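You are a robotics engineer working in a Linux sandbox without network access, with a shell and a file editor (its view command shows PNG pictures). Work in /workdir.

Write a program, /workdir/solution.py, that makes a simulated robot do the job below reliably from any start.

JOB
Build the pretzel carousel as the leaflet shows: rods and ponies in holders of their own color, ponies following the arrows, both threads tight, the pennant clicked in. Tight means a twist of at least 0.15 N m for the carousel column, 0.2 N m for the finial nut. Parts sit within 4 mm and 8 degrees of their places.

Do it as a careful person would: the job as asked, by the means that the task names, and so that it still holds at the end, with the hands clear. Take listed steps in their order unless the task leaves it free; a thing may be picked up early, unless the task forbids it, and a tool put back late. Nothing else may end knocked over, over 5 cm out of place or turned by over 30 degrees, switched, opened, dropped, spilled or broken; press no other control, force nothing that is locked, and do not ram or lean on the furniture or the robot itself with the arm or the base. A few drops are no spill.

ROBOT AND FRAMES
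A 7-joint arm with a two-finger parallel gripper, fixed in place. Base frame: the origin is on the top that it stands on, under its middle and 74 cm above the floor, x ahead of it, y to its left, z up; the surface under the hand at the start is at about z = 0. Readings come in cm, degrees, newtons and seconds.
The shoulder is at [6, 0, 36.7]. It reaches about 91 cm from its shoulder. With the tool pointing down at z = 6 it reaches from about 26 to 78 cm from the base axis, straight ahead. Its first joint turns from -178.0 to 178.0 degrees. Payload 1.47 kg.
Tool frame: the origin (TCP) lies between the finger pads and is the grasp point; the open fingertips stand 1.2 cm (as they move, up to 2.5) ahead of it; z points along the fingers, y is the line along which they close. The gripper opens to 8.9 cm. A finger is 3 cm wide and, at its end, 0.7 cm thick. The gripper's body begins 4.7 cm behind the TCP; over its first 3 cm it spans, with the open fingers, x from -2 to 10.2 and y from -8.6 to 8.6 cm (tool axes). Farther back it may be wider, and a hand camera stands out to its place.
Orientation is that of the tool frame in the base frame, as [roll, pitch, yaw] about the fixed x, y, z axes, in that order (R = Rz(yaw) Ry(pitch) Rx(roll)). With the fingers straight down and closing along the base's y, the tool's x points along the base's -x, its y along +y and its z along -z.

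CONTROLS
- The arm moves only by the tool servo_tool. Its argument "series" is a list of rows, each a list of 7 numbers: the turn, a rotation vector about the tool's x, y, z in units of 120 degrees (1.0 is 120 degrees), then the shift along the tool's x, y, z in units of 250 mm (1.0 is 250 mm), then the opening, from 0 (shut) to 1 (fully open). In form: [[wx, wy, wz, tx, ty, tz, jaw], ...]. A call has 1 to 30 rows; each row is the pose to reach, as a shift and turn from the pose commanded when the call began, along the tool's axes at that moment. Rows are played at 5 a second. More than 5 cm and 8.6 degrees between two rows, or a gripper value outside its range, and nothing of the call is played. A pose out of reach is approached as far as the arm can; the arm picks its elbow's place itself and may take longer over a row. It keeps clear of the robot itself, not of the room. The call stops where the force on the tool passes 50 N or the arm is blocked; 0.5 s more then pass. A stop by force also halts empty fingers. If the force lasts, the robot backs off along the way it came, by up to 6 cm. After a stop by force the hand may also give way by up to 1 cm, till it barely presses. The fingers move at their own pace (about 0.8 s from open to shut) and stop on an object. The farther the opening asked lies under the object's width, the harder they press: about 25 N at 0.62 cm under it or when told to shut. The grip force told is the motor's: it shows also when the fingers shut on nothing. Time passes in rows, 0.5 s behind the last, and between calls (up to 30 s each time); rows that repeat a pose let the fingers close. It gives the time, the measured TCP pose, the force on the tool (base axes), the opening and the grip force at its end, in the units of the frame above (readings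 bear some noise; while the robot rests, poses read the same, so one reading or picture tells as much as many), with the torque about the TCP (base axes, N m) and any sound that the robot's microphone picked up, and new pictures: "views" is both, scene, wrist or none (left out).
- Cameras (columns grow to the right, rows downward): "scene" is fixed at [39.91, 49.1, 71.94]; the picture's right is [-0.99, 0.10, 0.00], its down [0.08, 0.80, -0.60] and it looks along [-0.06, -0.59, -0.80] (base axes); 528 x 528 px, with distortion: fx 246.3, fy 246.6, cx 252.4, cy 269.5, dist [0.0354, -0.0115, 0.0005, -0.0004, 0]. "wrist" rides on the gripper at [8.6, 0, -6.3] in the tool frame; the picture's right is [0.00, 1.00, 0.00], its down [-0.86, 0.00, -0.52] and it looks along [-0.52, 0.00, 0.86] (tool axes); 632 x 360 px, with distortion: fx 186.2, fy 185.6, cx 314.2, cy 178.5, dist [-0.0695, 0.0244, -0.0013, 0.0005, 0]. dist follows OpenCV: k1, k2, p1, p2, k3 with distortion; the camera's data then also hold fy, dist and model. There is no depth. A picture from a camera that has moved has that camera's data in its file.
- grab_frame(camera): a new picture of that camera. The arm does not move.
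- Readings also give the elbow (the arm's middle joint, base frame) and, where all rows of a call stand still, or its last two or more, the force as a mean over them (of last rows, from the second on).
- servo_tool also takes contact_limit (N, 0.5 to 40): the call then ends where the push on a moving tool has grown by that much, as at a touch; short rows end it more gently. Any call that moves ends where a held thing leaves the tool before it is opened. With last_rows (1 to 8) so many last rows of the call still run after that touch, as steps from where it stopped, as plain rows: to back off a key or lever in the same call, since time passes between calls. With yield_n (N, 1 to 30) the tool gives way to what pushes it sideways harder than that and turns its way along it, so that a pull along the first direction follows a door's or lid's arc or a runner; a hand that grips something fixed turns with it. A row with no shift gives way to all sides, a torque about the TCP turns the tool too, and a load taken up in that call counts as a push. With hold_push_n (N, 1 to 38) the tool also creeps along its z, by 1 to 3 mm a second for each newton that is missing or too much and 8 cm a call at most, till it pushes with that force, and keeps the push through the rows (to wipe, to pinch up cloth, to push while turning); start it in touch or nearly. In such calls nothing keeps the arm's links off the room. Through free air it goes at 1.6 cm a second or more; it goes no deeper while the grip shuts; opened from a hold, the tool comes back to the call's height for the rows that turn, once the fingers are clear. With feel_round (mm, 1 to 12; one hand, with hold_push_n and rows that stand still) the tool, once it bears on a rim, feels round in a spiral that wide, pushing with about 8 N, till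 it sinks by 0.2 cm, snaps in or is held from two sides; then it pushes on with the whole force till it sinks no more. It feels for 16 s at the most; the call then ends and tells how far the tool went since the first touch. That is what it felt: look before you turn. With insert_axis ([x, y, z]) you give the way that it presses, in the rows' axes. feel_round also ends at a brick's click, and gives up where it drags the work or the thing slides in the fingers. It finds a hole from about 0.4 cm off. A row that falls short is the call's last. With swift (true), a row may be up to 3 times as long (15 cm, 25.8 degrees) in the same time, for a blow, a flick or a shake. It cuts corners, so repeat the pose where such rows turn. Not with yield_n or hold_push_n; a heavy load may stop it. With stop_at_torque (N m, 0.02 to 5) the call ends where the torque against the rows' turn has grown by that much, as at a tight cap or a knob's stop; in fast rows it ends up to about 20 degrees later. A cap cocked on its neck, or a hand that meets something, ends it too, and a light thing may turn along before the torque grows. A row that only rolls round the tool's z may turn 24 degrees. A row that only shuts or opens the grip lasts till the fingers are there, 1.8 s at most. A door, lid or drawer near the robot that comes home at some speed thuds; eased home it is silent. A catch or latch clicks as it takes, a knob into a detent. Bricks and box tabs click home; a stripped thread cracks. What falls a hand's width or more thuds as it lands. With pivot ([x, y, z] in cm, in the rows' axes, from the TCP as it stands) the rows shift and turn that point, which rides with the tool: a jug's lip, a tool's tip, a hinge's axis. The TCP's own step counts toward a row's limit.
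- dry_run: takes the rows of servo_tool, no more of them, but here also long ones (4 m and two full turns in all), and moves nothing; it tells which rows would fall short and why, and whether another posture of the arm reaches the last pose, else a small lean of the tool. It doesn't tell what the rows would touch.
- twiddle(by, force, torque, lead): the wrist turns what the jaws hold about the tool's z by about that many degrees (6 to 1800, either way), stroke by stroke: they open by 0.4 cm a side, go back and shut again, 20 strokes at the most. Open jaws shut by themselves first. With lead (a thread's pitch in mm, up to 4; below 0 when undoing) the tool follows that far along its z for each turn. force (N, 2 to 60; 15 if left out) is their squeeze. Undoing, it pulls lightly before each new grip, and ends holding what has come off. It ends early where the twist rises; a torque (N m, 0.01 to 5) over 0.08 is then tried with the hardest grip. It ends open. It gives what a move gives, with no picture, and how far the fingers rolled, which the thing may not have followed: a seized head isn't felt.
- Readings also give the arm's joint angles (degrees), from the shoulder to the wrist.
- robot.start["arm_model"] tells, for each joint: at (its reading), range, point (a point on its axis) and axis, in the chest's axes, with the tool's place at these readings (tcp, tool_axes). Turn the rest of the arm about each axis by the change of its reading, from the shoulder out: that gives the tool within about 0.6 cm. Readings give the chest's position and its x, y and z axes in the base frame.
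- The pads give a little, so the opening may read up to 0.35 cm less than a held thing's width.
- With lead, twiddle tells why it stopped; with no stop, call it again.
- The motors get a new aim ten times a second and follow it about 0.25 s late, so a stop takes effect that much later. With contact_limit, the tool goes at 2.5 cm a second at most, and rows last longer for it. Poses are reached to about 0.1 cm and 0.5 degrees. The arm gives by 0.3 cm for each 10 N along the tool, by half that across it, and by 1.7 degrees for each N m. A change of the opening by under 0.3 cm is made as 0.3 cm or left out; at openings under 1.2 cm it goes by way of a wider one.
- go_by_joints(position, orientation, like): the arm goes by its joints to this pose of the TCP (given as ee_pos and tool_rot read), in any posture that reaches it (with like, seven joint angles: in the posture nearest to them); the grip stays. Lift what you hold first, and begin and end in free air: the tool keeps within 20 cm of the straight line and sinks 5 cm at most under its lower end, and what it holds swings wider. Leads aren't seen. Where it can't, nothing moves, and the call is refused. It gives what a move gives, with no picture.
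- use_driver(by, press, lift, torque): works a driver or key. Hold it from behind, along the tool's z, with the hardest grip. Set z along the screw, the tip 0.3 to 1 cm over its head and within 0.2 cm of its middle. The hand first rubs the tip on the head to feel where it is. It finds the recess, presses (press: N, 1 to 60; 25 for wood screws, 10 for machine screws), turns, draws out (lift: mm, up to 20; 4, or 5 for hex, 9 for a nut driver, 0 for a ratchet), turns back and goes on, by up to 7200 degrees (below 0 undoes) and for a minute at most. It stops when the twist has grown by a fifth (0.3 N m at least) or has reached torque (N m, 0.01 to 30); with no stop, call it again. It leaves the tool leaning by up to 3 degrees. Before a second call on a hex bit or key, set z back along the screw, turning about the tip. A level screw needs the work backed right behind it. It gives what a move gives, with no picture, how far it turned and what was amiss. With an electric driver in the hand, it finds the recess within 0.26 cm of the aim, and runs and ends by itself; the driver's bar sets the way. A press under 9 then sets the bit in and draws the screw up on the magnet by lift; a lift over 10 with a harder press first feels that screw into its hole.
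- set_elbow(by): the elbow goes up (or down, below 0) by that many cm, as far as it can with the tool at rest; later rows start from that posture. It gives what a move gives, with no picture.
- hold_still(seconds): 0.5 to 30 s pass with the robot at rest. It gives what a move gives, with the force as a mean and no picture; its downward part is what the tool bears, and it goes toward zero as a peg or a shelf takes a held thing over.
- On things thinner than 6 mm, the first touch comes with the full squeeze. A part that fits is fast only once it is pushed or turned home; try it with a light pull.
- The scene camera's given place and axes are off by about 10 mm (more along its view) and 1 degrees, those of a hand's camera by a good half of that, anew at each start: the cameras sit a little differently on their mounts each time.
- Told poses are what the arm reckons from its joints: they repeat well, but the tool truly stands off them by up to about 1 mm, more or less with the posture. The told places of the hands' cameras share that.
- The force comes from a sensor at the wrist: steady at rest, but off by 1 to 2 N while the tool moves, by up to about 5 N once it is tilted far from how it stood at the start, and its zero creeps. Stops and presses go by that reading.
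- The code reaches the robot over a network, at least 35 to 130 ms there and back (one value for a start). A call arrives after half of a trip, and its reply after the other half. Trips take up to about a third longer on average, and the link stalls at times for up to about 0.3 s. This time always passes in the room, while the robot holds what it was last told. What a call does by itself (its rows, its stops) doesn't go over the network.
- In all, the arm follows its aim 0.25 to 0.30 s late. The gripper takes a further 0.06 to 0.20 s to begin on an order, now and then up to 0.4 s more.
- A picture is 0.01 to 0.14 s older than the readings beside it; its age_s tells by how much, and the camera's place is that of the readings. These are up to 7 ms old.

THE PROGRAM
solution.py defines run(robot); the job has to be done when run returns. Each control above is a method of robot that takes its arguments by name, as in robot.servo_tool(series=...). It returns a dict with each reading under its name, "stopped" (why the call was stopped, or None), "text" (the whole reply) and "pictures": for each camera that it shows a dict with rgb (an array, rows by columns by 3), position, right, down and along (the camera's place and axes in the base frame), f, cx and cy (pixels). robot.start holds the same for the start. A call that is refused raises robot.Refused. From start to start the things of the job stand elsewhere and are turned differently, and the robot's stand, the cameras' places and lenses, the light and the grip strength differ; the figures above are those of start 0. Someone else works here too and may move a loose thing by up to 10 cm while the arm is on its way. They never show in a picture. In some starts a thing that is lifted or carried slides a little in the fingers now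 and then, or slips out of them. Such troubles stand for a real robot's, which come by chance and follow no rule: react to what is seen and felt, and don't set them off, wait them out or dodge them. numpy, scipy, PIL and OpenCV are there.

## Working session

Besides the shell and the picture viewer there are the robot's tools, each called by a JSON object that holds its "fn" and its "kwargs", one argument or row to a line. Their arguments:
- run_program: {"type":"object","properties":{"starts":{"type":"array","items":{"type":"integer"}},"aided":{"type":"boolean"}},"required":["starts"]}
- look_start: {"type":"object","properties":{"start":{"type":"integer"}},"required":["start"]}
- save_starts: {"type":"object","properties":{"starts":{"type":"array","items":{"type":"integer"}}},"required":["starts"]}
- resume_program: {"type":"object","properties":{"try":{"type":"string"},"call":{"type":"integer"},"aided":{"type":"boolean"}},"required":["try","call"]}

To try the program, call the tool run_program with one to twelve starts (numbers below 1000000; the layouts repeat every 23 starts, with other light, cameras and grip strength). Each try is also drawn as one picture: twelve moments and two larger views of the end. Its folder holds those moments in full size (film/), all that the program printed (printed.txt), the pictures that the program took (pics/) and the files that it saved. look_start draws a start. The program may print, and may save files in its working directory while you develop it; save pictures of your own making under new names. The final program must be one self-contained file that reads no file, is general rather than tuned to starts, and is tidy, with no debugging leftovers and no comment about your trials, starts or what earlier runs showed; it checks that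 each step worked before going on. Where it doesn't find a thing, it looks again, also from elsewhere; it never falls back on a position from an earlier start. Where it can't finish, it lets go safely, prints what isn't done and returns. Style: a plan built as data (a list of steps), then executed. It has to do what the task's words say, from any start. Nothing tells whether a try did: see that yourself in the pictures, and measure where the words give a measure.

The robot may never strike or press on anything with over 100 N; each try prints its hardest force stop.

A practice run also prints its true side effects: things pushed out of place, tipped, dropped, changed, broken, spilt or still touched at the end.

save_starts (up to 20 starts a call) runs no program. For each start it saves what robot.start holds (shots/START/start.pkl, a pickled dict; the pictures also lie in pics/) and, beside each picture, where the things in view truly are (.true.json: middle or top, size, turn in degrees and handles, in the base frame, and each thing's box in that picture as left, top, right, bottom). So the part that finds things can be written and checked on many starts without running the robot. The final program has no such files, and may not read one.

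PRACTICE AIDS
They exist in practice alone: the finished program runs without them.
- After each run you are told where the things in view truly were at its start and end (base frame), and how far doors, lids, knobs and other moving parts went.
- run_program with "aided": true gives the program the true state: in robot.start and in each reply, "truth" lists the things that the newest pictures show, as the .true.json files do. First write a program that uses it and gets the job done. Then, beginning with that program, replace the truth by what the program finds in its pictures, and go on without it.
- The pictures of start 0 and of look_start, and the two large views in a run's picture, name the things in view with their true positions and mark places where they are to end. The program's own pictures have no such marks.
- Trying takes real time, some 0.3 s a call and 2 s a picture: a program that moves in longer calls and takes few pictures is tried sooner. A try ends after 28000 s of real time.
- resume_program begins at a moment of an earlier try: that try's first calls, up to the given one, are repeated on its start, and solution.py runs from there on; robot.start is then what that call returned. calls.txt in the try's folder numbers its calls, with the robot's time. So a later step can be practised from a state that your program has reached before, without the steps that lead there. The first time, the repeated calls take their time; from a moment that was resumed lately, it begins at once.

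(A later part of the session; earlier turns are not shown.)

```bash
cd /workdir && cat src/n_hands* src/q_job*
```

```text
# ---------------------------------------------------------------- taking and putting

TOUCH = 3.0
BUMP = 7.0
NUDGES = [(0, 0, 0), (0.13, 0, 0), (-0.13, 0, 0), (0, 0.13, 0), (0, -0.13, 0), (0.24, 0, 0), (-0.24, 0, 0)]


class Hands:
    """Takes things and puts them in their seats, by sight and by touch."""

    def __init__(self, eyes, planner):
        self.eyes, self.planner, self.mover, self.arm = eyes, planner, eyes.mover, eyes.arm
        self.grip, self.misses, self.last_aim, self.way_back = Grip(np.eye(4), 0, 0), 0, np.eye(4), []

    def checked(self, goal):
        """The goal, provided it is near enough to the one that was planned for."""
        if norm((goal - self.last_aim)[:3, 3]) > 1.2 or turn_between(goal, self.last_aim) > 9:
            raise Trouble("things don't stand as planned")
        return goal

    def come_down(self, stance, aim):
        """Follows a stance's path down to its gate, toward the tool pose that aim() makes out; gives that pose."""
        tool, gate, clear = stance.path
        self.last_aim = tool
        if not self.mover.go(clear, stance.posture):
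            raise NoWay("there is no free way")
        lift, out = (gate - tool)[:3, 3], (clear - gate)[:3, 3]
        self.way_back = [clear[:3, 3]]
        for offset in (lift + out * np.clip((3.5 - lift[2]) / norm(out), 0, 1), lift):
            goal = self.checked(aim())
            self.arm.slide(shifted(goal, offset), contact_limit=BUMP)
            if norm((self.arm.T - shifted(goal, offset))[:3, 3]) > 1.2:
                raise Trouble("something is in the way")
        self.way_back.insert(0, goal[:3, 3] + lift)
        return goal

    def withdraw(self):
        """Goes back the way the hand came; where the arm is in its own way, with the elbow set anew."""
        while self.way_back:
            goal = frame(self.way_back.pop(0), self.arm.asked[:3, :3])
            for rise in (6, -12, None):
                if self.arm.slide(goal, 1.2) or self.arm.reading["stopped"] or not rise:
                    break
                with contextlib.suppress(Trouble):
                    self.arm.call("set_elbow", self.arm.asked, by=rise)

    def enclose(self, thing, grip, stance):
        """Brings the open fingers round a thing."""
        def aim():
            self.eyes.track(thing, [self.eyes.look()])
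            return thing.T @ grip.pose

        self.arm.set_jaws(grip.opening)
        goal = self.come_down(stance, aim)
        if not self.arm.slide(goal, 0.4, contact_limit=TOUCH + 1) and norm((self.arm.T - goal)[:3, 3]) > 0.25 + grip.brush:
            raise Trouble(f"the fingers don't get round the {thing}", thing)
        self.grip = grip

    def holds(self):
        return abs(self.arm.width - self.grip.width) < 0.45 and self.arm.reading["gripper_force"] > 3

    def shut(self, thing):
        self.arm.set_jaws(self.grip.width - thing.shape.squeeze)
        if not self.holds():
            raise Missing(thing)

    def take(self, thing, grip, stance):
        self.enclose(thing, grip, stance)
        unloaded = self.arm.force[2]
        self.shut(thing)
        gripped = self.arm.T
        if thing.host and thing.host.shape is TRAY:
            self.arm.slide(frame(self.way_back[0], self.arm.asked[:3, :3]), 1.2)
            if unloaded - self.arm.force[2] > 1.15:
                self.arm.slide(gripped, 0.4, contact_limit=BUMP)
                raise Trouble(f"the {thing} is stuck in the {thing.host}", thing)
        off = untwist(inv(gripped) @ thing.T @ grip.pose) * (1, 0, 1, 0, 1, 0)
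        thing.put(twist(off) @ inv(grip.pose) @ flat(0, 0, grip.swivel), self.arm, thing.rest)
        self.misses = 0
        self.withdraw()
        self.check_hold(thing)

    def check_hold(self, thing):
        if not self.holds():
            raise Missing(thing)

    def height_over(self, goal):
        return (self.arm.T - goal)[2, 3]

    def touch_down(self, thing, goal, depth):
        """Goes down till the held thing bears; tells whether that is near the goal."""
        for push, pace in ((TOUCH, 0.1 if thing.shape is PONY else 0.25), (TOUCH + 1, 0.1)):
            if self.arm.slide(shifted(goal, -UP), pace, contact_limit=push):
                raise Trouble(f"nothing bears the {thing}")
            self.check_hold(thing)
            if self.height_over(goal) < depth / 2:
                return True
        return False

    def poke_round(self, thing, aim, seat):
        """Lifts the held thing off the rim and tries places close by; tells whether it went in."""
        for nudge in NUDGES:
            self.arm.slide(shifted(self.arm.asked, 0.5 * UP))
            target = shifted(self.checked(aim()), seat_pose(seat)[:3, :3] @ nudge)
            self.arm.slide(shifted(target, max(self.height_over(target), seat.depth + 0.3) * UP), contact_limit=BUMP)
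            if self.touch_down(thing, target, seat.depth):
                return True
        return False

    def feel_round(self, thing, aim, seat):
        """Rubs the held thing round on the rim; tells whether it went in, though it may have slid in the fingers."""
        goal = aim()
        for _ in range(3):
            self.arm.play([np.zeros(6)] * 3, hold_push_n=5, feel_round=4, insert_axis=(-self.arm.T[2, :3]).tolist())
            self.check_hold(thing)
            if self.height_over(goal) < (1.8 if thing.shape in SLIM and self.arm.reading["stopped"] else seat.depth / 2):
                return True
        return False

    def lower(self, thing, seat, stance):
        """Lets the held thing down till it bears in the seat; gives its turn there."""
        turn = min(seat.turns, key=lambda turn: turn_between(seat_pose(seat, turn) @ inv(thing.local), stance.path[0]))

        def goal():
            return seat_pose(seat, turn) @ inv(thing.local)

        def aim():
            self.check_hold(thing)
            views = [self.eyes.look()]
            self.eyes.track_in_hand(thing, views)
            if seat.host and seat.host.shape in CARRIERS:
                self.eyes.track(seat.host, views, seat_pose(seat)[:3, 3])
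            return shifted(goal(), self.eyes.hole_offset(seat, views))

        if seat.host and thing.shape in (GUIDE, CANOPY):
            self.eyes.track(seat.host, self.eyes.views_of(seat.host.T[:3, 3], 38, lean=0))
        self.come_down(stance, aim)
        if not self.touch_down(thing, goal(), seat.depth) and self.height_over(aim()) > (seat.depth / 2 if seat.host else 2.5):
            search = self.poke_round if thing.shape is PONY else self.feel_round
            if not (seat.host and search(thing, aim, seat)):
                raise Trouble(f"the {thing} doesn't go in", seat.host)
        return turn

    def let_go(self, thing, seat, turn):
        thing.settle(seat, turn)
        self.arm.set_jaws(self.grip.opening)
        self.withdraw()

    def lay_down(self, thing):
        """Lays the held thing on the bare table, however it is held, and looks how it has come to lie."""
        if not self.mover.go_to_any(self.planner.lay_downs(thing, self.mover.riders(), self.arm.joints)):
            raise NoWay(f"there is no place for the {thing}")
        self.last_aim, self.way_back = self.arm.T, [self.arm.T[:3, 3] + 2 * UP]
        self.release_below()
        self.eyes.locate(thing, [])

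    def release_below(self):
        """Goes straight down till the hand or its load bears, lets go there and withdraws."""
        self.arm.slide(shifted(self.arm.T, -self.arm.T[2, 3] * UP), 0.4, contact_limit=TOUCH)
        self.arm.set_jaws(self.grip.opening)
        for thing in self.arm.guests[:]:
            thing.lay(thing.T)
        self.withdraw()

    def plan_put_down(self, thing, seat):
        return self.planner.put_down(thing, self.grip._replace(pose=inv(thing.local)), seat, self.arm.joints, self.misses)

    def bring(self, thing, seat):
        """Takes a thing to its seat, by way of other places where it needs a new grip. Ends with it still held."""
        self.set_aside(keep=thing)
        for _ in range(5):
            if thing.held:
                move = self.plan_put_down(thing, seat)
            else:
                move = self.planner.next_move(thing, seat, self.arm.joints) or self.planner.snatch(thing, self.arm.joints)
                if not move:
                    break
                self.take(thing, move.grip, move.stances[0])
            if move and move.seat is seat:
                return self.lower(thing, seat, move.stances[-1])
            self.put_away(thing, move)
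        raise NoWay(f"no grip serves for the {thing}", None if thing.host else thing)

    def put_away(self, thing, move):
        """Puts the held thing into the move's seat, or on the table where there is none."""
        if move and move.seat:
            self.let_go(thing, move.seat, self.lower(thing, move.seat, move.stances[-1]))
        else:
            self.lay_down(thing)

    def set_aside(self, keep=None):
        """Frees the hand of what it holds."""
        for thing in [thing for thing in self.arm.guests if thing is not keep]:
            self.put_away(thing, self.plan_put_down(thing, None))

    def back_out(self):
        """Breaks off what the hand was at; gives the thing that has left it, if one has."""
        dropped = None if self.holds() else next(iter(self.arm.guests), None)
        if self.arm.asked_width < self.grip.width and (dropped or not self.arm.guests):
            self.arm.set_jaws(self.grip.opening)
        if not dropped:
            self.planner.failed.append(self.last_aim)
            self.misses += 1
        self.withdraw()
        return dropped

    def press(self, force, most, done=lambda: False):
        """Pushes straight down, bit by bit, till done, or till the force or the longest way is reached."""
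        start, zero = self.arm.T, self.arm.force[2]
        step = np.r_[-0.1 * start[2, :3], np.zeros(3)]
        for _ in range(25):
            if done() or self.arm.force[2] - zero > force or (start - self.arm.T)[2, 3] > most:
                break
            self.arm.play([step, step])

    def wrench(self, thing, enough):
        """Turns the enclosed thing clockwise about its axis till the twist is enough; gives the twist that was felt."""
        def twist_now():
            lever = (self.arm.T - thing.T)[:3, 3] / 100
            return self.arm.reading["torque"][2] + np.cross(lever, self.arm.force)[2]

        zero, felt = twist_now(), [0.0, 0.0]
        self.shut(thing)
        axis, start = frame(thing.T[:3, 3]), shifted(self.arm.T, -0.1 * UP)
        for angle in range(3, 37, 3):
            self.arm.slide(axis @ flat(0, 0, -angle) @ inv(axis) @ start, turn=1.6)
            felt.append(twist_now() - zero)
            if sorted(felt)[-2] > enough:
                break
        self.arm.set_jaws(self.grip.opening)
        self.arm.slide(shifted(start, 0.1 * UP))
        return sorted(felt)[-2]


# ---------------------------------------------------------------- the job

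THREAD_PITCH = 1.35
TRIES = 9

# For each thread: how far it goes down (cm), the twist at which spinning ends, the one asked for and the one aimed at.
Thread = collections.namedtuple("Thread", "travel snug tight firm")
THREADS = {COLUMN: Thread(0.5, 0.12, 0.15, 0.21), NUT: Thread(0.85, 0.25, 0.2, 0.25)}


class Job:
    """Carries out the plan step by step, checks each step and mends what it can."""

    def __init__(self, robot):
        self.arm, self.kit, self.motion = Arm(robot), Kit(), Motion(robot.start)
        self.scene = Scene(Table([View(picture) for picture in robot.start["pictures"].values()]))
        self.eyes, self.planner = Eyes(Mover(self.arm, self.motion, self.scene)), Planner(self.motion, self.scene)
        self.hands, self.plan = Hands(self.eyes, self.planner), []

    def prepare(self):
        """Looks the kit over and makes the plan."""
        self.eyes.study(self.kit, self.eyes.take_stock(self.kit))
        self.plan = make_plan(self.kit, self.motion.kin.shoulder)

    def find_again(self, thing):
        """Looks for a thing anew; its steps are then open again."""
        thing = thing.root() if thing.fast else thing
        steps = [step for step in self.plan if step.thing is thing]
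        for step in steps:
            step.done = False
        self.eyes.locate(thing, [step.seat for step in steps])

    def confirm(self, thing, views=()):
        """Makes sure that a thing sits where it was put; where that isn't plain at a glance, it is looked for."""
        seat = thing.seat
        with in_thought([thing]):
            plain = self.eyes.sees(thing, views or [self.eyes.look()], LEANING, least=0.55)
        if not plain:
            self.find_again(thing)
        if thing.seat is not seat:
            raise Trouble(f"the {thing} doesn't sit right")

    def enclose(self, thing, grips):
        self.hands.set_aside()
        move = self.planner.hold(thing, grips, near=self.arm.joints)
        if not move:
            raise NoWay(f"the {thing} can't be reached")
        self.hands.enclose(thing, move.grip, move.stances[0])

    def make_room_round(self, base, _):
        """Shifts the bare base where the hand can't get all round it."""
        if base.guests:
            return
        if base.held:
            self.hands.set_aside()
        caution, self.motion.caution = self.motion.caution, 1.3 * self.motion.caution
        site = self.planner.better_site(base, [step for step in self.plan if step.seat])
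        self.motion.caution = caution
        if site:
            self.hands.let_go(base, site, self.hands.bring(base, site))
            self.eyes.track(base, [self.eyes.look()])

    def seat(self, thing, seat):
        if thing.seat is not seat:
            self.hands.let_go(thing, seat, self.hands.bring(thing, seat))
        self.confirm(thing)

    def look_over(self, base, _):
        """Makes sure from all sides that no rod or pony has been knocked."""
        sides = heading(base.T[:3, 3] - self.motion.kin.shoulder) + np.array([-135, -45, 45, 135])
        views = [view for side in sides for view in self.eyes.views_of(base.T[:3, 3] + 6 * UP, 28, side, 5)]
        self.eyes.track(base, views or [self.eyes.look()])
        for thing in self.kit.rods + self.kit.ponies:
            self.confirm(thing, views)

    def screw_on(self, thing, seat):
        thread, grips = THREADS[thing.shape], thing.shape.rests["upright"].grips
        if thing.seat is seat:
            self.enclose(thing, suited(grips, seat))
        else:
            thing.settle(seat, self.hands.bring(thing, seat))
        slid = self.hands.height_over(thing.T @ self.hands.grip.pose)
        if slid > 0.3:
            self.arm.set_jaws(self.hands.grip.opening)
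            self.arm.slide(shifted(self.arm.T, -slid * UP), 0.2, contact_limit=TOUCH)
        start, roll = self.arm.T, self.arm.joints[6]
        if not any(self.arm.call("twiddle", by=1800, torque=thread.snug, lead=THREAD_PITCH)["stopped"] for _ in range(5)):
            raise Trouble(f"the thread of the {thing} doesn't take", thing)
        drift = (self.arm.T - start)[:3, 3] * (1, 1, 0)
        seat.host.local, thing.local = shifted(seat.host.T, drift), shifted(seat.pose, -thread.travel * UP)
        self.hands.way_back, thing.fast = [p + drift for p in self.hands.way_back], True
        self.arm.set_jaws(self.hands.grip.opening)
        widest = max(grip.width for grip in grips)
        if self.hands.grip.width < widest:
            self.hands.withdraw()
            self.enclose(thing, [grip for grip in grips if grip.width == widest])
        else:
            self.arm.roll(roll - self.arm.joints[6])
        felt = self.hands.wrench(thing, thread.firm)
        self.hands.withdraw()
        if felt < thread.tight + 0.01:
            raise Trouble(f"the {thing} took a twist of only {felt:.2f} N m")

    def click_in(self, thing, seat):
        def clicked():
            return self.arm.clicks > 0

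        if thing.seat is not seat:
            self.arm.clicks = 0
            turn = self.hands.bring(thing, seat)
            self.hands.press(12, 0.6, clicked)
            self.hands.let_go(thing, seat, turn)
        if not clicked():
            self.enclose(thing, PENNANT_PUSHES)
            self.hands.press(38, 1.5, clicked)
            self.hands.withdraw()
        thing.fast = clicked()
        if not thing.fast:
            self.confirm(thing)
            raise Trouble(f"the {thing} didn't click")

    def recover(self, trouble):
        """Gets the hand free and finds again what has gone astray."""
        lost = self.hands.back_out() or trouble.thing
        if lost and not lost.held and lost.host and not self.eyes.sees(lost.root(), [self.eyes.look()], NEARLY_KNOWN):
            self.find_again(lost.root())
        if lost:
            self.find_again(lost)

    def carry_out(self, step):
        self.motion.caution = 0.5 if step.put_off else 1.0
        getattr(self, step.skill)(step.thing, step.seat)
        step.done, self.planner.failed = True, []
        print("done:", step)

    def next_step(self):
        """The step to try next; None when all are done, or when a stage can't be finished."""
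        left = [step for step in self.plan if not step.done]
        ready = [step for step in left if step.stage == left[0].stage and step.tries < TRIES]
        return min(ready, key=lambda step: (not step.thing.held, step.put_off), default=None)

    def execute(self):
        while step := self.next_step():
            try:
                self.carry_out(step)
            except Trouble as trouble:
                print(f"{step}: {trouble}")
                step.tries += 1
                step.put_off += isinstance(trouble, NoWay)
                try:
                    self.recover(trouble)
                except Trouble as further:
                    print(f"{step}: {further}")
                    step.tries += 1
                    step.put_off += 1

    def stand_down(self):
        """Leaves the hand empty and clear; where no place can be planned, the load is set down right below."""
        with contextlib.suppress(Trouble):
            if not self.hands.back_out():
                self.hands.set_aside()
        with contextlib.suppress(Trouble):
            if self.arm.guests and self.hands.holds():
                self.hands.way_back = [self.arm.T[:3, 3]]
                self.hands.release_below()
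            self.hands.withdraw()


def run(robot):
    job = Job(robot)
    try:
        job.prepare()
    except Trouble as trouble:
        print(f"not done: the whole job, because {trouble}")
        return
    job.execute()
    job.stand_down()
    for step in job.plan:
        if not step.done:
            print("not done:", step)
```

```bash
cd /workdir && cat ctx.py ep2.sh lg.py; python3 ctx.py "refused" 6 042:251 042:249 042:245 | cut -c1-330
```

```text
# ctx.py pattern before run:start... : the log lines before each trouble
import sys,re,glob
pat,k=sys.argv[1],int(sys.argv[2])
for a in sys.argv[3:]:
  for d in sorted(glob.glob('/workdir/runs/%s_start%s'%tuple(a.split(':')))):
    L=open(d+'/log.txt').read().split('\n'); M=[]
    for l in L:
        if 'HELD' in l and M and 'HELD' in M[-1]:
            if float(re.search(r' m([\d.]+)',l)[1])>float(re.search(r' m([\d.]+)',M[-1])[1]): M[-1]=l
        else: M.append(l)
    for i,l in enumerate(M):
        if l.startswith('##') and re.search(pat,l):
            print('==',d[-12:])
            for x in M[i-k:i+1]:
                x=re.sub(r"\{'contact_limit': ([\d.]+)\}",r'c\1',x); x=re.sub(r' t [\d.]+| T \[.*?\]| dq3 -?0','',x).replace(', ',',').replace('servo ','').replace('go_by_joints REFUSED it found no way there; nothing moved','REF')
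                print(re.sub(' +',' ',x)[:200])
python3 ep.py "$@" | grep -v "rod\|shut 2.[568]>1.[46]\|column\|shut 3.[49]>2.[28]\|shut 6.[45]>5.[23]" | sed 's/the held thing left the tool/left/; s/ is not where it was/ missing/; s/seat the //' | cut -c1-100 | awk '{k=$0; sub(/^[0-9]+ /,"",k); if(c[k]++<2) print}'
import sys,re,glob
d=sorted(glob.glob('/workdir/runs/%s_start%s'%tuple(sys.argv[1].split(':'))))[0]
L=open(d+'/log.txt').read().split('\n'); a=int(sys.argv[2]); b=int(sys.argv[3]); on=False
for l in L:
    m=re.match(r'(\d+) ',l)
    if m: on=a<=int(m.group(1))<=b
    if on:
        l=re.sub(r"\{'contact_limit': ([\d.]+)\}",r'c\1',l); l=re.sub(r' t [\d.]+','',l); l=l.replace(', ',',').replace('servo ','')
        if 'v' not in sys.argv[4:]: l=re.sub(r' T \[.*?\]','',l)
        if 'q' not in sys.argv[4:]: l=re.sub(r' q \[.*?\]| dq3 -?0','',l)
        if 'mean force' in l: l=re.sub(r"'mean force: \[.*?\]',?",'',l)
        if l.strip() not in('','[]'): print(re.sub(' +',' ',l)[:230])
== 042_start251
325 go_by dq 2 [35.02,-23.51,24.89] [-159.4,22.7,-113.7] F [0.5,-0.6,-0.2] w 6.45 q [-51,-16,-1,152,44,44,34]
325 REF {'position': [12.7,-23.6,11.9],'like': [-74.3,-13.9,0.0,175.3,76.3,17.4,55.7],'orientation': [-180.0,22.0,156.4]}
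326 go_by dq 2 [25.46,-26.61,18.22] [-168.7,28.2,-157.9] F [0.1,-0.9,-0.5] w 6.45 q [-60,-15,-3,164,60,30,45]
326 REF {'position': [12.7,-23.6,11.9],'like': [-74.3,-13.9,0.0,175.3,76.3,17.4,55.7],'orientation': [-180.0,22.0,156.4]}
327 go_by dq 4 [19.25,-26.1,14.92] [-175.1,26.7,178.8] F [0.6,-0.3,-0.2] w 6.45 q [-63,-14,-6,170,67,23,51]
327 REF {'position': [12.7,-23.6,11.9],'like': [-74.3,-13.9,0.0,175.3,76.3,17.4,55.7],'orientation': [-180.0,22.0,156.4]}
## seat the blue pony: go_by_joints was refused: it found no way there; nothing moved [633s]
== 042_start251
328 REF {'position': [12.5,-23.5,13.2],'like': [-94.4,-15.8,0.0,176.5,83.1,35.8,32.3],'orientation': [-180.0,38.0,156.4]}
329 go_by dq 2 [15.39,-24.58,13.72] [-178.8,32.0,167.4] F [0.7,-0.7,-1.0] w 6.45 q [-77,-15,-5,173,75,29,42]
329 REF {'position': [12.5,-23.5,13.2],'like': [-94.4,-15.8,0.0,176.5,83.1,35.8,32.3],'orientation': [-180.0,38.0,156.4]}
329 REF {'position': [13.8,-24.0,13.4],'like': [-85.5,-15.5,-2.4,174.7,78.9,32.4,37.2],'orientation': [-179.7,34.9,161.9]}
330 go_by dq 3 [14.64,-24.23,13.55] [-179.3,33.5,164.7] F [0.6,-0.6,-0.3] w 6.45 q [-78,-16,-7,174,76,30,40]
330 REF {'position': [13.8,-24.0,13.4],'like': [-85.5,-15.5,-2.4,174.7,78.9,32.4,37.2],'orientation': [-179.7,34.9,161.9]}
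## seat the blue pony: go_by_joints was refused: it found no way there; nothing moved [636s]
== 042_start251
331 n1 d0.00 [14.65,-24.23,13.55] [-179.3,33.5,164.8] F [0.6,-0.6,-0.2] w 6.45 q [-78,-15,-7,174,76,30,40]
331 REF {'position': [12.7,-23.6,11.9],'like': [-74.3,-13.9,0.0,175.3,76.3,17.4,55.7],'orientation': [-180.0,22.0,156.4]}
332 go_by dq 1 [13.8,-23.76,12.54] [179.6,27.7,160.4] F [0.4,-0.6,-0.4] w 6.45 q [-76,-15,-4,175,77,24,47]
332 REF {'position': [12.7,-23.6,11.9],'like': [-74.3,-13.9,0.0,175.3,76.3,17.4,55.7],'orientation': [-180.0,22.0,156.4]}
332 REF {'position': [13.2,-23.6,12.2],'like': [-75.2,-14.3,-1.8,175.0,76.8,20.5,51.3],'orientation': [179.5,24.8,158.3]}
332 REF {'position': [13.5,-23.7,12.3],'like': [-75.6,-14.4,-2.6,174.9,77.0,22.1,49.2],'orientation': [179.5,26.2,159.3]}
## seat the blue pony: go_by_joints was refused: it found no way there; nothing moved [639s]
== 042_start251
## seat the blue pony: go_by_joints was refused: it found no way there; nothing moved [639s]
333 n1 d0.00 [13.81,-23.77,12.55] [179.7,27.7,160.4] F [0.5,-0.7,-0.6] w 6.45 q [-76,-15,-4,175,77,24,47]
333 REF {'position': [12.5,-23.5,13.2],'like': [-94.4,-15.8,0.0,176.5,83.1,35.8,32.3],'orientation': [-180.0,38.0,156.4]}
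333 REF {'position': [13.0,-23.4,12.7],'like': [-85.2,-15.3,-1.8,175.6,80.2,29.8,39.6],'orientation': [179.0,32.6,158.1]}
333 REF {'position': [13.4,-23.5,12.6],'like': [-80.6,-15.0,-2.6,175.1,78.7,26.7,43.3],'orientation': [179.1,30.1,159.2]}
333 REF {'position': [13.6,-23.6,12.6],'like': [-78.3,-14.8,-3.1,174.9,77.9,25.2,45.2],'orientation': [179.3,28.9,159.7]}
## seat the blue pony: go_by_joints was refused: it found no way there; nothing moved [641s]
== 042_start249
382 go_by dq 4 [40.95,23.28,17.8] [-141.5,-5.4,6.8] F [0.2,-0.3,0.9] w 6.47 q [24,4,-2,146,71,38,-48]
382 REF {'position': [27.1,1.0,10.5],'like': [10.2,-12.6,0.0,177.2,115.2,10.4,40.2],'orientation': [180.0,22.0,-143.9]}
383 go_by dq 3 [37.56,12.35,14.3] [-153.2,21.8,-63.0] F [0.2,-1.6,0.6] w 6.47 q [20,-4,-4,161,93,24,-4]
383 REF {'position': [27.1,1.0,10.5],'like': [10.2,-12.6,0.0,177.2,115.2,10.4,40.2],'orientation': [180.0,22.0,-143.9]}
384 go_by dq 3 [33.21,6.54,12.33] [-167.7,26.4,-103.8] F [0.3,-1.1,0.0] w 6.47 q [18,-9,-5,169,105,17,18]
384 REF {'position': [27.1,1.0,10.5],'like': [10.2,-12.6,0.0,177.2,115.2,10.4,40.2],'orientation': [180.0,22.0,-143.9]}
## seat the blue pony: go_by_joints was refused: it found no way there; nothing moved [744s]
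== 042_start249
385 REF {'position': [27.1,1.0,10.5],'like': [10.2,-12.6,0.0,177.2,115.2,10.4,40.2],'orientation': [180.0,22.0,-143.9]}
386 go_by dq 3 [30.37,3.69,11.34] [-174.5,25.0,-124.1] F [0.2,-0.9,0.7] w 6.47 q [18,-11,-6,173,111,13,28]
386 REF {'position': [27.1,1.0,10.5],'like': [10.2,-12.6,0.0,177.2,115.2,10.4,40.2],'orientation': [180.0,22.0,-143.9]}
387 go_by dq 1 [28.77,2.35,10.93] [-177.6,23.8,-134.1] F [1.4,-0.7,0.9] w 6.47 q [13,-12,-2,175,112,12,35]
387 REF {'position': [27.1,1.0,10.5],'like': [10.2,-12.6,0.0,177.2,115.2,10.4,40.2],'orientation': [180.0,22.0,-143.9]}
387 REF {'position': [27.9,1.7,10.7],'like': [11.7,-12.3,-1.2,176.2,113.7,11.1,37.5],'orientation': [-178.9,22.9,-139.1]}
## seat the blue pony: go_by_joints was refused: it found no way there; nothing moved [747s]
== 042_start245
354 REF {'position': [22.2,25.1,15.4],'like': [86.8,-4.2,0.0,178.5,56.2,-26.5,-9.6],'orientation': [180.0,-30.0,39.0]}
355 go_by dq 2 [17.08,34.03,22.15] [-173.9,-34.7,63.0] F [0.7,-1.4,0.4] w 5.28 q [81,-22,-4,176,19,-11,-7]
355 REF {'position': [22.2,25.1,15.4],'like': [86.8,-4.2,0.0,178.5,56.2,-26.5,-9.6],'orientation': [180.0,-30.0,39.0]}
356 go_by dq 1 [19.39,30.71,18.43] [-173.7,-31.5,49.8] F [0.8,-1.3,0.2] w 5.28 q [83,-13,-2,178,36,-18,-8]
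356 REF {'position': [22.2,25.1,15.4],'like': [86.8,-4.2,0.0,178.5,56.2,-26.5,-9.6],'orientation': [180.0,-30.0,39.0]}
356 REF {'position': [20.8,28.2,16.7],'like': [85.0,-8.7,-0.9,178.1,46.2,-22.4,-8.8],'orientation': [-176.1,-30.4,44.1]}
## seat the blue pony: go_by_joints was refused: it found no way there; nothing moved [817s]
== 042_start245
505 REF {'position': [22.2,25.0,15.4],'like': [86.7,-4.5,0.0,178.7,56.1,-26.4,-9.7],'orientation': [180.0,-30.0,39.1]}
506 go_by dq 1 [16.64,34.04,22.08] [-171.6,-34.4,58.3] F [0.8,-1.0,0.5] w 5.28 q [81,-21,0,177,22,-11,-4]
506 REF {'position': [22.2,25.0,15.4],'like': [86.7,-4.5,0.0,178.7,56.1,-26.4,-9.7],'orientation': [180.0,-30.0,39.1]}
506 REF {'position': [19.2,30.5,18.3],'like': [83.6,-12.9,-0.2,177.7,39.3,-18.9,-6.9],'orientation': [-173.0,-31.4,47.5]}
507 go_by dq 6 [17.88,32.56,20.2] [-171.5,-32.8,52.5] F [0.9,-1.4,0.6] w 5.28 q [78,-18,2,178,25,-15,-1]
507 REF {'position': [19.2,30.5,18.3],'like': [83.6,-12.9,-0.2,177.7,39.3,-18.9,-6.9],'orientation': [-173.0,-31.4,47.5]}
## seat the blue pony: go_by_joints was refused: it found no way there; nothing moved [1233s]
== 042_start245
## seat the blue pony: go_by_joints was refused: it found no way there; nothing moved [1233s]
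507 REF {'position': [22.2,24.9,15.4],'like': [86.9,-4.6,0.0,178.8,56.3,-26.5,-9.7],'orientation': [180.0,-30.1,39.1]}
507 REF {'position': [19.8,29.5,17.5],'like': [82.6,-11.1,0.8,178.2,40.7,-20.6,-5.5],'orientation': [-173.7,-30.9,44.9]}
508 go_by dq 1 [18.78,31.21,18.84] [-172.1,-31.7,48.3] F [1.1,-1.0,0.2] w 5.28 q [80,-14,2,178,34,-18,-4]
508 REF {'position': [19.8,29.5,17.5],'like': [82.6,-11.1,0.8,178.2,40.7,-20.6,-5.5],'orientation': [-173.7,-30.9,44.9]}
508 REF {'position': [19.3,30.4,18.2],'like': [81.3,-12.7,1.5,178.1,37.2,-19.0,-4.6],'orientation': [-172.8,-31.3,46.6]}
## seat the blue pony: go_by_joints was refused: it found no way there; nothing moved [1236s]
```

```bash
cd /workdir && cat src/a_kin* src/d_body* && cat devrun.py | head -120
```

```text
# ---------------------------------------------------------------- frames

UP = np.array([0.0, 0.0, 1.0])
first = operator.itemgetter(0)


def rot(axis, deg):
    """Rotation matrix about 'x', 'y' or 'z'."""
    c, s = math.cos(math.radians(deg)), math.sin(math.radians(deg))
    if axis == "x":
        return np.array([[1, 0, 0], [0, c, -s], [0, s, c]])
    if axis == "y":
        return np.array([[c, 0, s], [0, 1, 0], [-s, 0, c]])
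    return np.array([[c, -s, 0], [s, c, 0], [0, 0, 1]])


def frame(p=(0, 0, 0), R=None):
    T = np.eye(4)
    T[:3, 3] = p
    if R is not None:
        T[:3, :3] = R
    return T


def flat(x, y, yaw=0.0, z=0.0):
    """Frame of something that stands upright."""
    return frame((x, y, z), rot("z", yaw))


def inv(T):
    return frame(-T[:3, :3].T @ T[:3, 3], T[:3, :3].T)


def apply(T, P):
    return np.asarray(P, float) @ T[:3, :3].T + T[:3, 3]


def shifted(T, d):
    return frame(T[:3, 3] + d, T[:3, :3])


def heading(v):
    return math.degrees(math.atan2(v[1], v[0]))


def yaw_of(T):
    return heading(T[:3, 0])


def wrap(deg, period=360.0):
    return (deg + period / 2) % period - period / 2


def polar(r, deg, z=0.0):
    return np.array([r * math.cos(math.radians(deg)), r * math.sin(math.radians(deg)), z])


def norm(v):
    return float(np.linalg.norm(v))


def turn_between(A, B):
    """Angle between two frames, in degrees."""
    return math.degrees(math.acos(np.clip((np.trace(A[:3, :3].T @ B[:3, :3]) - 1) / 2, -1, 1)))


def twist(x):
    """Frame from a shift and a rotation vector in degrees."""
    return frame(x[:3], Rotation.from_rotvec(x[3:], degrees=True).as_matrix())


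def untwist(T):
    return np.r_[T[:3, 3], Rotation.from_matrix(T[:3, :3]).as_rotvec(degrees=True)]


def hand_pose(p, side, lean=0.0):
    """Tool frame at p. The camera stands toward the heading 'side'; lean > 0 tips the hand toward it."""
    return frame(p, rot("z", side) @ rot("y", lean) @ np.diag([1.0, -1.0, -1.0]))


# ---------------------------------------------------------------- kinematics

class Kinematics:
    """Batched forward and inverse kinematics from the robot's own arm model."""

    def __init__(self, start):
        model = start["arm_model"]
        chest = np.array(start["chest position"], float)
        self.limits = np.array(model["range"], float)
        self.axes = np.array(model["axis"], float)
        self.axes /= np.linalg.norm(self.axes, axis=1, keepdims=True)
        self.points = np.array(model["point"], float) + chest
        u, _, vt = np.linalg.svd(np.array(model["tool_axes"], float).T)
        self.tool = frame(np.array(model["tcp"], float) + chest, u @ vt)
        links = self.links(-np.array([model["at"]], float))[0]
        self.axes = np.einsum("jab,jb->ja", links[:, :3, :3], self.axes)
        self.points = np.einsum("jab,jb->ja", links[:, :3, :3], self.points) + links[:, :3, 3]
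        self.tool = links[6] @ self.tool
        self.shoulder = self.points[0]

    def links(self, Q):
        """Motion of each link from the posture with all joints at zero: (n, 7, 4, 4)."""
        a = np.radians(Q)[..., None, None]
        K = np.cross(np.eye(3)[None], self.axes[:, None, :])
        R = np.eye(3) + np.sin(a) * K + (1 - np.cos(a)) * (K @ K)
        T = np.zeros((len(Q), 7, 4, 4))
        T[..., :3, :3] = R
        T[..., :3, 3] = self.points - (R @ self.points[..., None])[..., 0]
        T[..., 3, 3] = 1
        for j in range(1, 7):
            T[:, j] = T[:, j - 1] @ T[:, j]
        return T

    def forward(self, Q):
        return self.links(np.atleast_2d(Q))[:, 6] @ self.tool

    def refine(self, Q, goals, rounds=14):
        """Newton steps toward the goals with the upper arm's roll (joint 3) held; gives postures and success."""
        Q = np.array(Q, float)
        free = [0, 1, 3, 4, 5, 6]
        error = np.zeros(len(Q))
        todo = np.arange(len(Q))
        for _ in range(rounds):
            L = self.links(Q[todo])
            T = L[:, 6] @ self.tool
            G = goals[todo]
            e = np.c_[G[:, :3, 3] - T[:, :3, 3],
                      20 * Rotation.from_matrix(G[:, :3, :3] @ T[:, :3, :3].transpose(0, 2, 1)).as_rotvec()]
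            error[todo] = np.linalg.norm(e, axis=1)
            left = error[todo] > 0.02
            if not left.any():
                break
            todo, L, T, e = todo[left], L[left], T[left], e[left]
            w = (L[..., :3, :3] @ self.axes[..., None])[..., 0]
            o = (L[..., :3, :3] @ self.points[..., None])[..., 0] + L[..., :3, 3]
            J = np.concatenate([np.cross(w, T[:, None, :3, 3] - o), 20 * w], axis=2)[:, free]
            step = np.linalg.solve(J @ J.transpose(0, 2, 1) + 0.5 * np.eye(6), J @ e[..., None])[..., 0]
            step *= np.minimum(1, 0.6 / (np.abs(step).max(axis=1, keepdims=True) + 1e-9))
            Q[np.ix_(todo, free)] += np.degrees(step)
        return Q, error < 0.05

    def solve(self, goals, roll=0.0, flip=0):
        """Postures with the elbow up that reach the goals; flip = 1 or -1 turns the wrist over."""
        goals = np.asarray(goals)
        d = goals[:, :3, 3] - 18 * goals[:, :3, 2] - self.shoulder
        Q = np.tile([0.0, 15.0, roll, 110.0, 150.0 * flip, -50.0 if flip else 55.0, 0.0], (len(goals), 1))
        Q[:, 0] = np.degrees(np.arctan2(d[:, 1], d[:, 0])) - roll
        M = self.forward(Q)[:, :3, :3].transpose(0, 2, 1) @ goals[:, :3, :3]
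        Q[:, 6] = np.degrees(np.arctan2(M[:, 1, 0] - M[:, 0, 1], M[:, 0, 0] + M[:, 1, 1]))
        Q, ok = self.refine(Q, goals, 25)
        Q[:, [0, 1, 4, 5, 6]] = wrap(Q[:, [0, 1, 4, 5, 6]])
        return Q, ok

    def slack(self, Q):
        """Degrees left to each joint's nearer limit."""
        return np.minimum(Q - self.limits[:, 0], self.limits[:, 1] - Q)


# ---------------------------------------------------------------- the robot's body

FULL_OPENING = 8.9
CAMERA_PLACE = np.array([8.6, 0.0, -6.3])
CAMERA_LOOK = np.array([-0.5155, 0.0, 0.8569])

# Tubes round the links with all joints at zero: link, one end, other end, radius.
ARM_TUBES = [(0, (6, -1.5, 37), (6, 0, 28), 5.6),
             (1, (6, 8.5, 37), (6, 8.5, 49), 5.2), (1, (6, 8.5, 49), (6, -1.5, 49), 5.2),
             (2, (6, 0, 55), (11.3, 0, 66), 5.0), (2, (11.3, 3, 66), (11.3, -3, 66), 5.0),
             (3, (11.3, -6.5, 66), (3.5, -6.5, 75), 4.6), (3, (3.5, -6.5, 75), (3.5, 2.5, 75), 4.8),
             (4, (3.5, 0, 81), (3.5, 1, 88), 4.8), (4, (3.5, 1, 88), (3.5, 4, 100.3), 4.2),
             (5, (3.5, -1, 100.3), (-4.1, 0, 99), 4.4), (5, (-4.1, 0, 100), (-4.1, 0, 108), 4.2)]

# The robot's stand: plate, pedestal, the arm's foot and the camera pole.
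STAND = (box(-14.2, 14.2, -13.4, 22.0, 7.0, 10.1) + cylinder(11.0, 0, 8) + cylinder(6.4, 10, 12, flat(6, 0))
         + cylinder(5.2, 12, 26, flat(6, 0)) + box(-5, 2, -3.5, 3.5, 10, 18) + cylinder(4.0, 10, 200, flat(-10, 19)))


def tip_reach(width):
    """How far the fingertips stand ahead of the TCP at this opening."""
    return math.sqrt(5.5 ** 2 - (width / 2 - 0.9) ** 2) - 2.99


def string(a, b, radius, pitch):
    """Balls from a to b."""
    a, b = np.asarray(a, float), np.asarray(b, float)
    P = np.linspace(a, b, max(2, math.ceil(norm(b - a) / pitch) + 1))
    return np.c_[P, np.full(len(P), radius)]


def moved_balls(T, balls):
    return np.c_[apply(T, balls[:, :3]), balls[:, 3]]


def knuckle(width):
    """Where a finger is hinged, and the elbow of the link that carries it (y, z in the tool frame)."""
    hinge = np.array([width / 2 + 2.6, tip_reach(width) - 6.1])
    root = np.array([3.5, -9.1])
    along = (hinge - root) / 5.5
    return hinge, root + 4.5 * along + 2.15 * np.array([along[1], -along[0]]), root


@functools.lru_cache(maxsize=None)
def finger_balls(width):
    tip, inner = tip_reach(width), width / 2
    balls = [string((x, inner + 0.35, tip - 0.35), (x, inner + 0.35, tip - 3.6), 0.35, 0.6)
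             for x in (-1.15, -0.4, 0.4, 1.15)]
    balls += [string((x, inner + 0.85, tip - 1.5), (x, inner + 1.1, tip - 3.8), 0.55, 0.7) for x in (-0.6, 0.6)]
    balls = np.concatenate(balls)
    return np.r_[balls, balls * (1, -1, 1, 1)]


@functools.lru_cache(maxsize=None)
def palm_balls(width):
    """The gripper without its finger pads, with the camera."""
    hinge, elbow, root = knuckle(width)
    balls = [string((0, *hinge), (0, *elbow), 0.85, 0.9), string((0, *elbow), (0, *root), 0.85, 0.9)]
    for x in (-0.65, 0.65):
        balls += [string((x, width / 2 + 1.3, hinge[1] + 1.8), (x, *hinge), 0.8, 0.9),
                  string((x, width / 2 + 1.1, hinge[1] + 1.5), (x, 2.0, -7.0), 0.7, 1.0)]
    balls += [string((x, 0.5, -5.6), (x, 4.3, -5.6), 0.95, 1.0) for x in (-1.35, 0, 1.35)]
    balls += [string((x, 0.8, z), (x, y, z), r, 1.6) for side in (-1, 1)
              for x, y, z, r in ((0.9 * side, 3.7, -7.4, 1.7), (1.0 * side, 3.2, -10, 2.2), (1.0 * side, 2.2, -13, 2.8))]
    balls += [string((-4.4, y, -9.3), (-4.4, y, -11.5), 1.5, 1.1) for y in (0.7, 2.0)]
    balls = np.concatenate(balls)
    camera = np.r_[[[9.5, 0, -8.2, 2.5]], string((8, 0, -9.6), (3.5, 0, -13.2), 1.0, 1.2)]
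    return np.r_[balls, balls * (1, -1, 1, 1), camera]


def hand_blocks(width):
    """What of the gripper stands in its own camera's picture (tool frame)."""
    tip = tip_reach(width)
    hinge, elbow, _ = knuckle(width)
    blocks = box(-2.4, 2.4, -5.4, 5.4, -15, -4.6)
    for s in (-1, 1):
        blocks += box(-1.5, 1.5, s * width / 2, s * (width / 2 + 0.8), tip - 1.2, tip)
        blocks += box(-1.5, 1.5, s * width / 2, s * (width / 2 + 1.5), tip - 4.0, tip - 0.9)
        blocks += box(-1.5, 1.5, s * min(width / 2, 1.2), s * (elbow[0] + 0.8), -9, hinge[1] + 1.4)
        blocks += box(-1.5, 1.5, s * width / 2, s * (hinge[0] + 0.4), hinge[1], tip - 3.6)
    return blocks


ARM_BALLS = np.concatenate([string(a, b, r, 3.5) for _, a, b, r in ARM_TUBES])
ARM_LINKS = np.concatenate([[link] * len(string(a, b, r, 3.5)) for link, a, b, r in ARM_TUBES])


def arm_centres(links):
    """Centres of the balls round the arm, given the link motions of one posture or of many."""
    L = links[..., ARM_LINKS, :, :]
    return (L[..., :3, :3] @ ARM_BALLS[:, :3, None])[..., 0] + L[..., :3, 3]


# development: runs lib's job with logging of calls and fits
import sys; sys.path.insert(0,'/workdir')
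import lib, dev, pickle, numpy as np, builtins, traceback, time, resource
from lib import *
SH={k:v for k,v in vars(lib).items() if isinstance(v,Shape)}
class Pk(pickle.Pickler):
    def persistent_id(s,o):
        if isinstance(o,Shape): return [k for k,v in SH.items() if v is o][0]
        if isinstance(o,dev.Spy): return 'robot'
def save(o,path): Pk(open(path,'wb')).dump(o)
def load(path,robot=None):
    class Up(pickle.Unpickler):
        def persistent_load(s,k): return robot if k=='robot' else SH[k]
    return Up(open(path,'rb')).load()
def room(t):
    x,y=t.half; far=-np.sign(inv(t.T)[1,3]); b=STAND+box(-x,x,far*y,far*(y+80),-10,TALLEST,t.T)
    for s in(-1,1): b+=box(s*(x-2),s*(x+80),-200,200,-10,200,t.T)
    return b
def err(t,T,truth):
    c=[x for x in (truth or []) if x['name'].split()[-1]==t.name.split()[-1] and (not t.colour or t.colour in x['name'])]
    if not c: return ''
    b=t.shape.balls; mid=apply(T,((b[:,:3]-b[:,3:]).min(0)+(b[:,:3]+b[:,3:]).max(0))/2*(0,0,1)); x=min(c,key=lambda x:norm(mid-x['centre']))
    return '| at %s err %s tilt %s'%(x['centre'],np.round(mid-x['centre'],2),x['tilt'])
def main(robot,resume=None,drops=None,skip=()):
    pickle.dump(dict(robot.start),open('start.pkl','wb'))
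    r=dev.Spy(robot); P=dev.P; t0=time.time()
    def pr(*a):
        P('##',*a,'[%.0fs]'%(time.time()-t0)); builtins.print(*a)
    lib.print=pr
    adj=lib.adjust
    def adjust(fits,views,*a,**k):
        B=[f.thing.T for f in fits]; out=adj(fits,views,*a,**k)
        if len(fits)==1 and getattr(r,'busy',0):
            f=fits[0]; t=f.thing; D=inv(f.about)@t.T@inv(B[0])@f.about; e=''
            c=[x for x in (r.truth or []) if x['name'].split()[-1]==t.name.split()[-1]]
            if c:
                mid=apply(t.T,(t.shape.balls[:,:3].min(0)+t.shape.balls[:,:3].max(0))/2*(0,0,1)); x=min(c,key=lambda x:norm(mid-x['centre']))
                e='| err %s z0 %.1f/%.1f tilt %s'%(np.round(mid-x['centre'],2)[:2],t.T[2,3],x['foot_top_z'][0],x['tilt'])
                if t.shape in(BASE,GUIDE,PONY): e+=' dyaw %.1f'%wrap(yaw_of(t.T)-x['yaw'],60)
            P('   fit',t,'HELD' if t.held else '','n%d m%.2f'%(f.count,f.match),np.round(D[:3,3],2),np.round(Rotation.from_matrix(D[:3,:3]).as_rotvec(degrees=True),1),e)
        return out
    lib.adjust=adjust
    prep=Job.prepare
    def prepare(s):
        if resume:
            j=load(resume,r); s.__dict__.update(j.__dict__); s.arm.reading=robot.start; r.calls=int(resume.split('job')[-1].split('.')[0])
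            s.scene.table.room=room(s.scene.table)
        else: prep(s)
        r.busy=1; r.job=s; pr('prepared')
    Job.prepare=prepare
    co=Job.carry_out
    def carry_out(s,step):
        save(s,'job%04d.pkl'%r.calls); return co(s,step)
    Job.carry_out=carry_out
    lik=Eyes.likeliest
    def likeliest(s,thing,views,seats,spot,reach):
        r.busy=0; save((s,thing,seats,spot,reach,[v.n for v in views]),'loc%04d.pkl'%r.calls); out=lik(s,thing,views,seats,spot,reach); r.busy=1
        P('   locate',thing,len(views),'conv %.2f'%out[0],'tilt %.0f'%np.degrees(np.arccos(np.clip(out[1][2,2],-1,1))),err(thing,out[1],r.truth)); return out
    Eyes.likeliest=likeliest
    if drops:
        rng=np.random.default_rng(int(abs(robot.start['pictures']['scene']['position'][0])*1000)); wd=Hands.withdraw; sw=Mover.swing; cd=Hands.come_down; plan={}
        def let(a,t):
            plan[id(t)]=None; P('## DROP',t,np.round(t.T[:3,3],1)); w=a.asked_width; a.set_jaws(a.width+1.0); a.play([np.zeros(6)]*2); a.set_jaws(w)
        def mode(a):
            t=next(iter(a.guests),None)
            if t and id(t) not in plan: plan[id(t)]=rng.choice(['lift','way','down'],p=drops.get('p',(.3,.5,.2))) if rng.random()<drops.get(t.name,0) else None
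            return t,plan.get(id(t))
        def withdraw(h):
            t,m=mode(h.arm)
            if m=='lift' and h.way_back: h.arm.slide(frame(h.arm.T[:3,3]+rng.uniform(.1,1)*(h.way_back[-1]-h.arm.T[:3,3]),h.arm.T[:3,:3]),1.2); let(h.arm,t)
            wd(h)
        def swing(m,posture,goal=None,halvings=3):
            t,k=mode(m.arm)
            if k=='way' and halvings==3 and (goal is not None or rng.random()<.5):
                plan[id(t)]=None; sw(m,m.arm.joints+rng.uniform(.1,1)*(posture-m.arm.joints)); let(m.arm,t); raise Trouble('the held thing left the tool')
            return sw(m,posture,goal,halvings)
        def come_down(h,stance,aim):
            g=cd(h,stance,aim); t,m=mode(h.arm)
            if m=='down': h.arm.slide(frame(h.arm.T[:3,3]+rng.uniform(0,.8)*(h.way_back[-1]-h.arm.T[:3,3]),h.arm.T[:3,:3]),1.2); h.way_back.pop(0); let(h.arm,t); raise Trouble('the held thing left the tool')
            return g
        Hands.withdraw=withdraw; Mover.swing=swing; Hands.come_down=come_down
    if skip:
        mp=lib.make_plan; lib.make_plan=lambda *a:[s for s in mp(*a) if s.thing.name not in skip and s.skill not in skip]
    if resume: Job.__init__=lambda s,robot:None
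    call=Arm.call
    def call2(s,control,asked=None,**k):
        out=call(s,control,asked,**k)
        if asked is not None and not out['stopped']: r.errs.append((control,len(k.get('series',[])),untwist(inv(asked)@s.T),(s.T-asked)[:3,3]))
        return out
    Arm.call=call2; r.errs=[]
    look=Eyes.look
    def look2(s):
        v=look(s); v.n=r.n-1
        rd=s.arm.reading; s.arm.reading={k:x for k,x in rd.items() if k not in('pictures','truth')}
        save(s,'s%03d.pkl'%(r.n-1)); s.arm.reading=rd; return v
    Eyes.look=look2
    try: lib.run(r)
    except Exception: P(traceback.format_exc()); raise
    finally: pickle.dump(r.errs,open('errs.pkl','wb')); P('## end real %.0fs cpu %.0fs mem %d'%(time.time()-t0,time.process_time(),resource.getrusage(0).ru_maxrss/1024))
```

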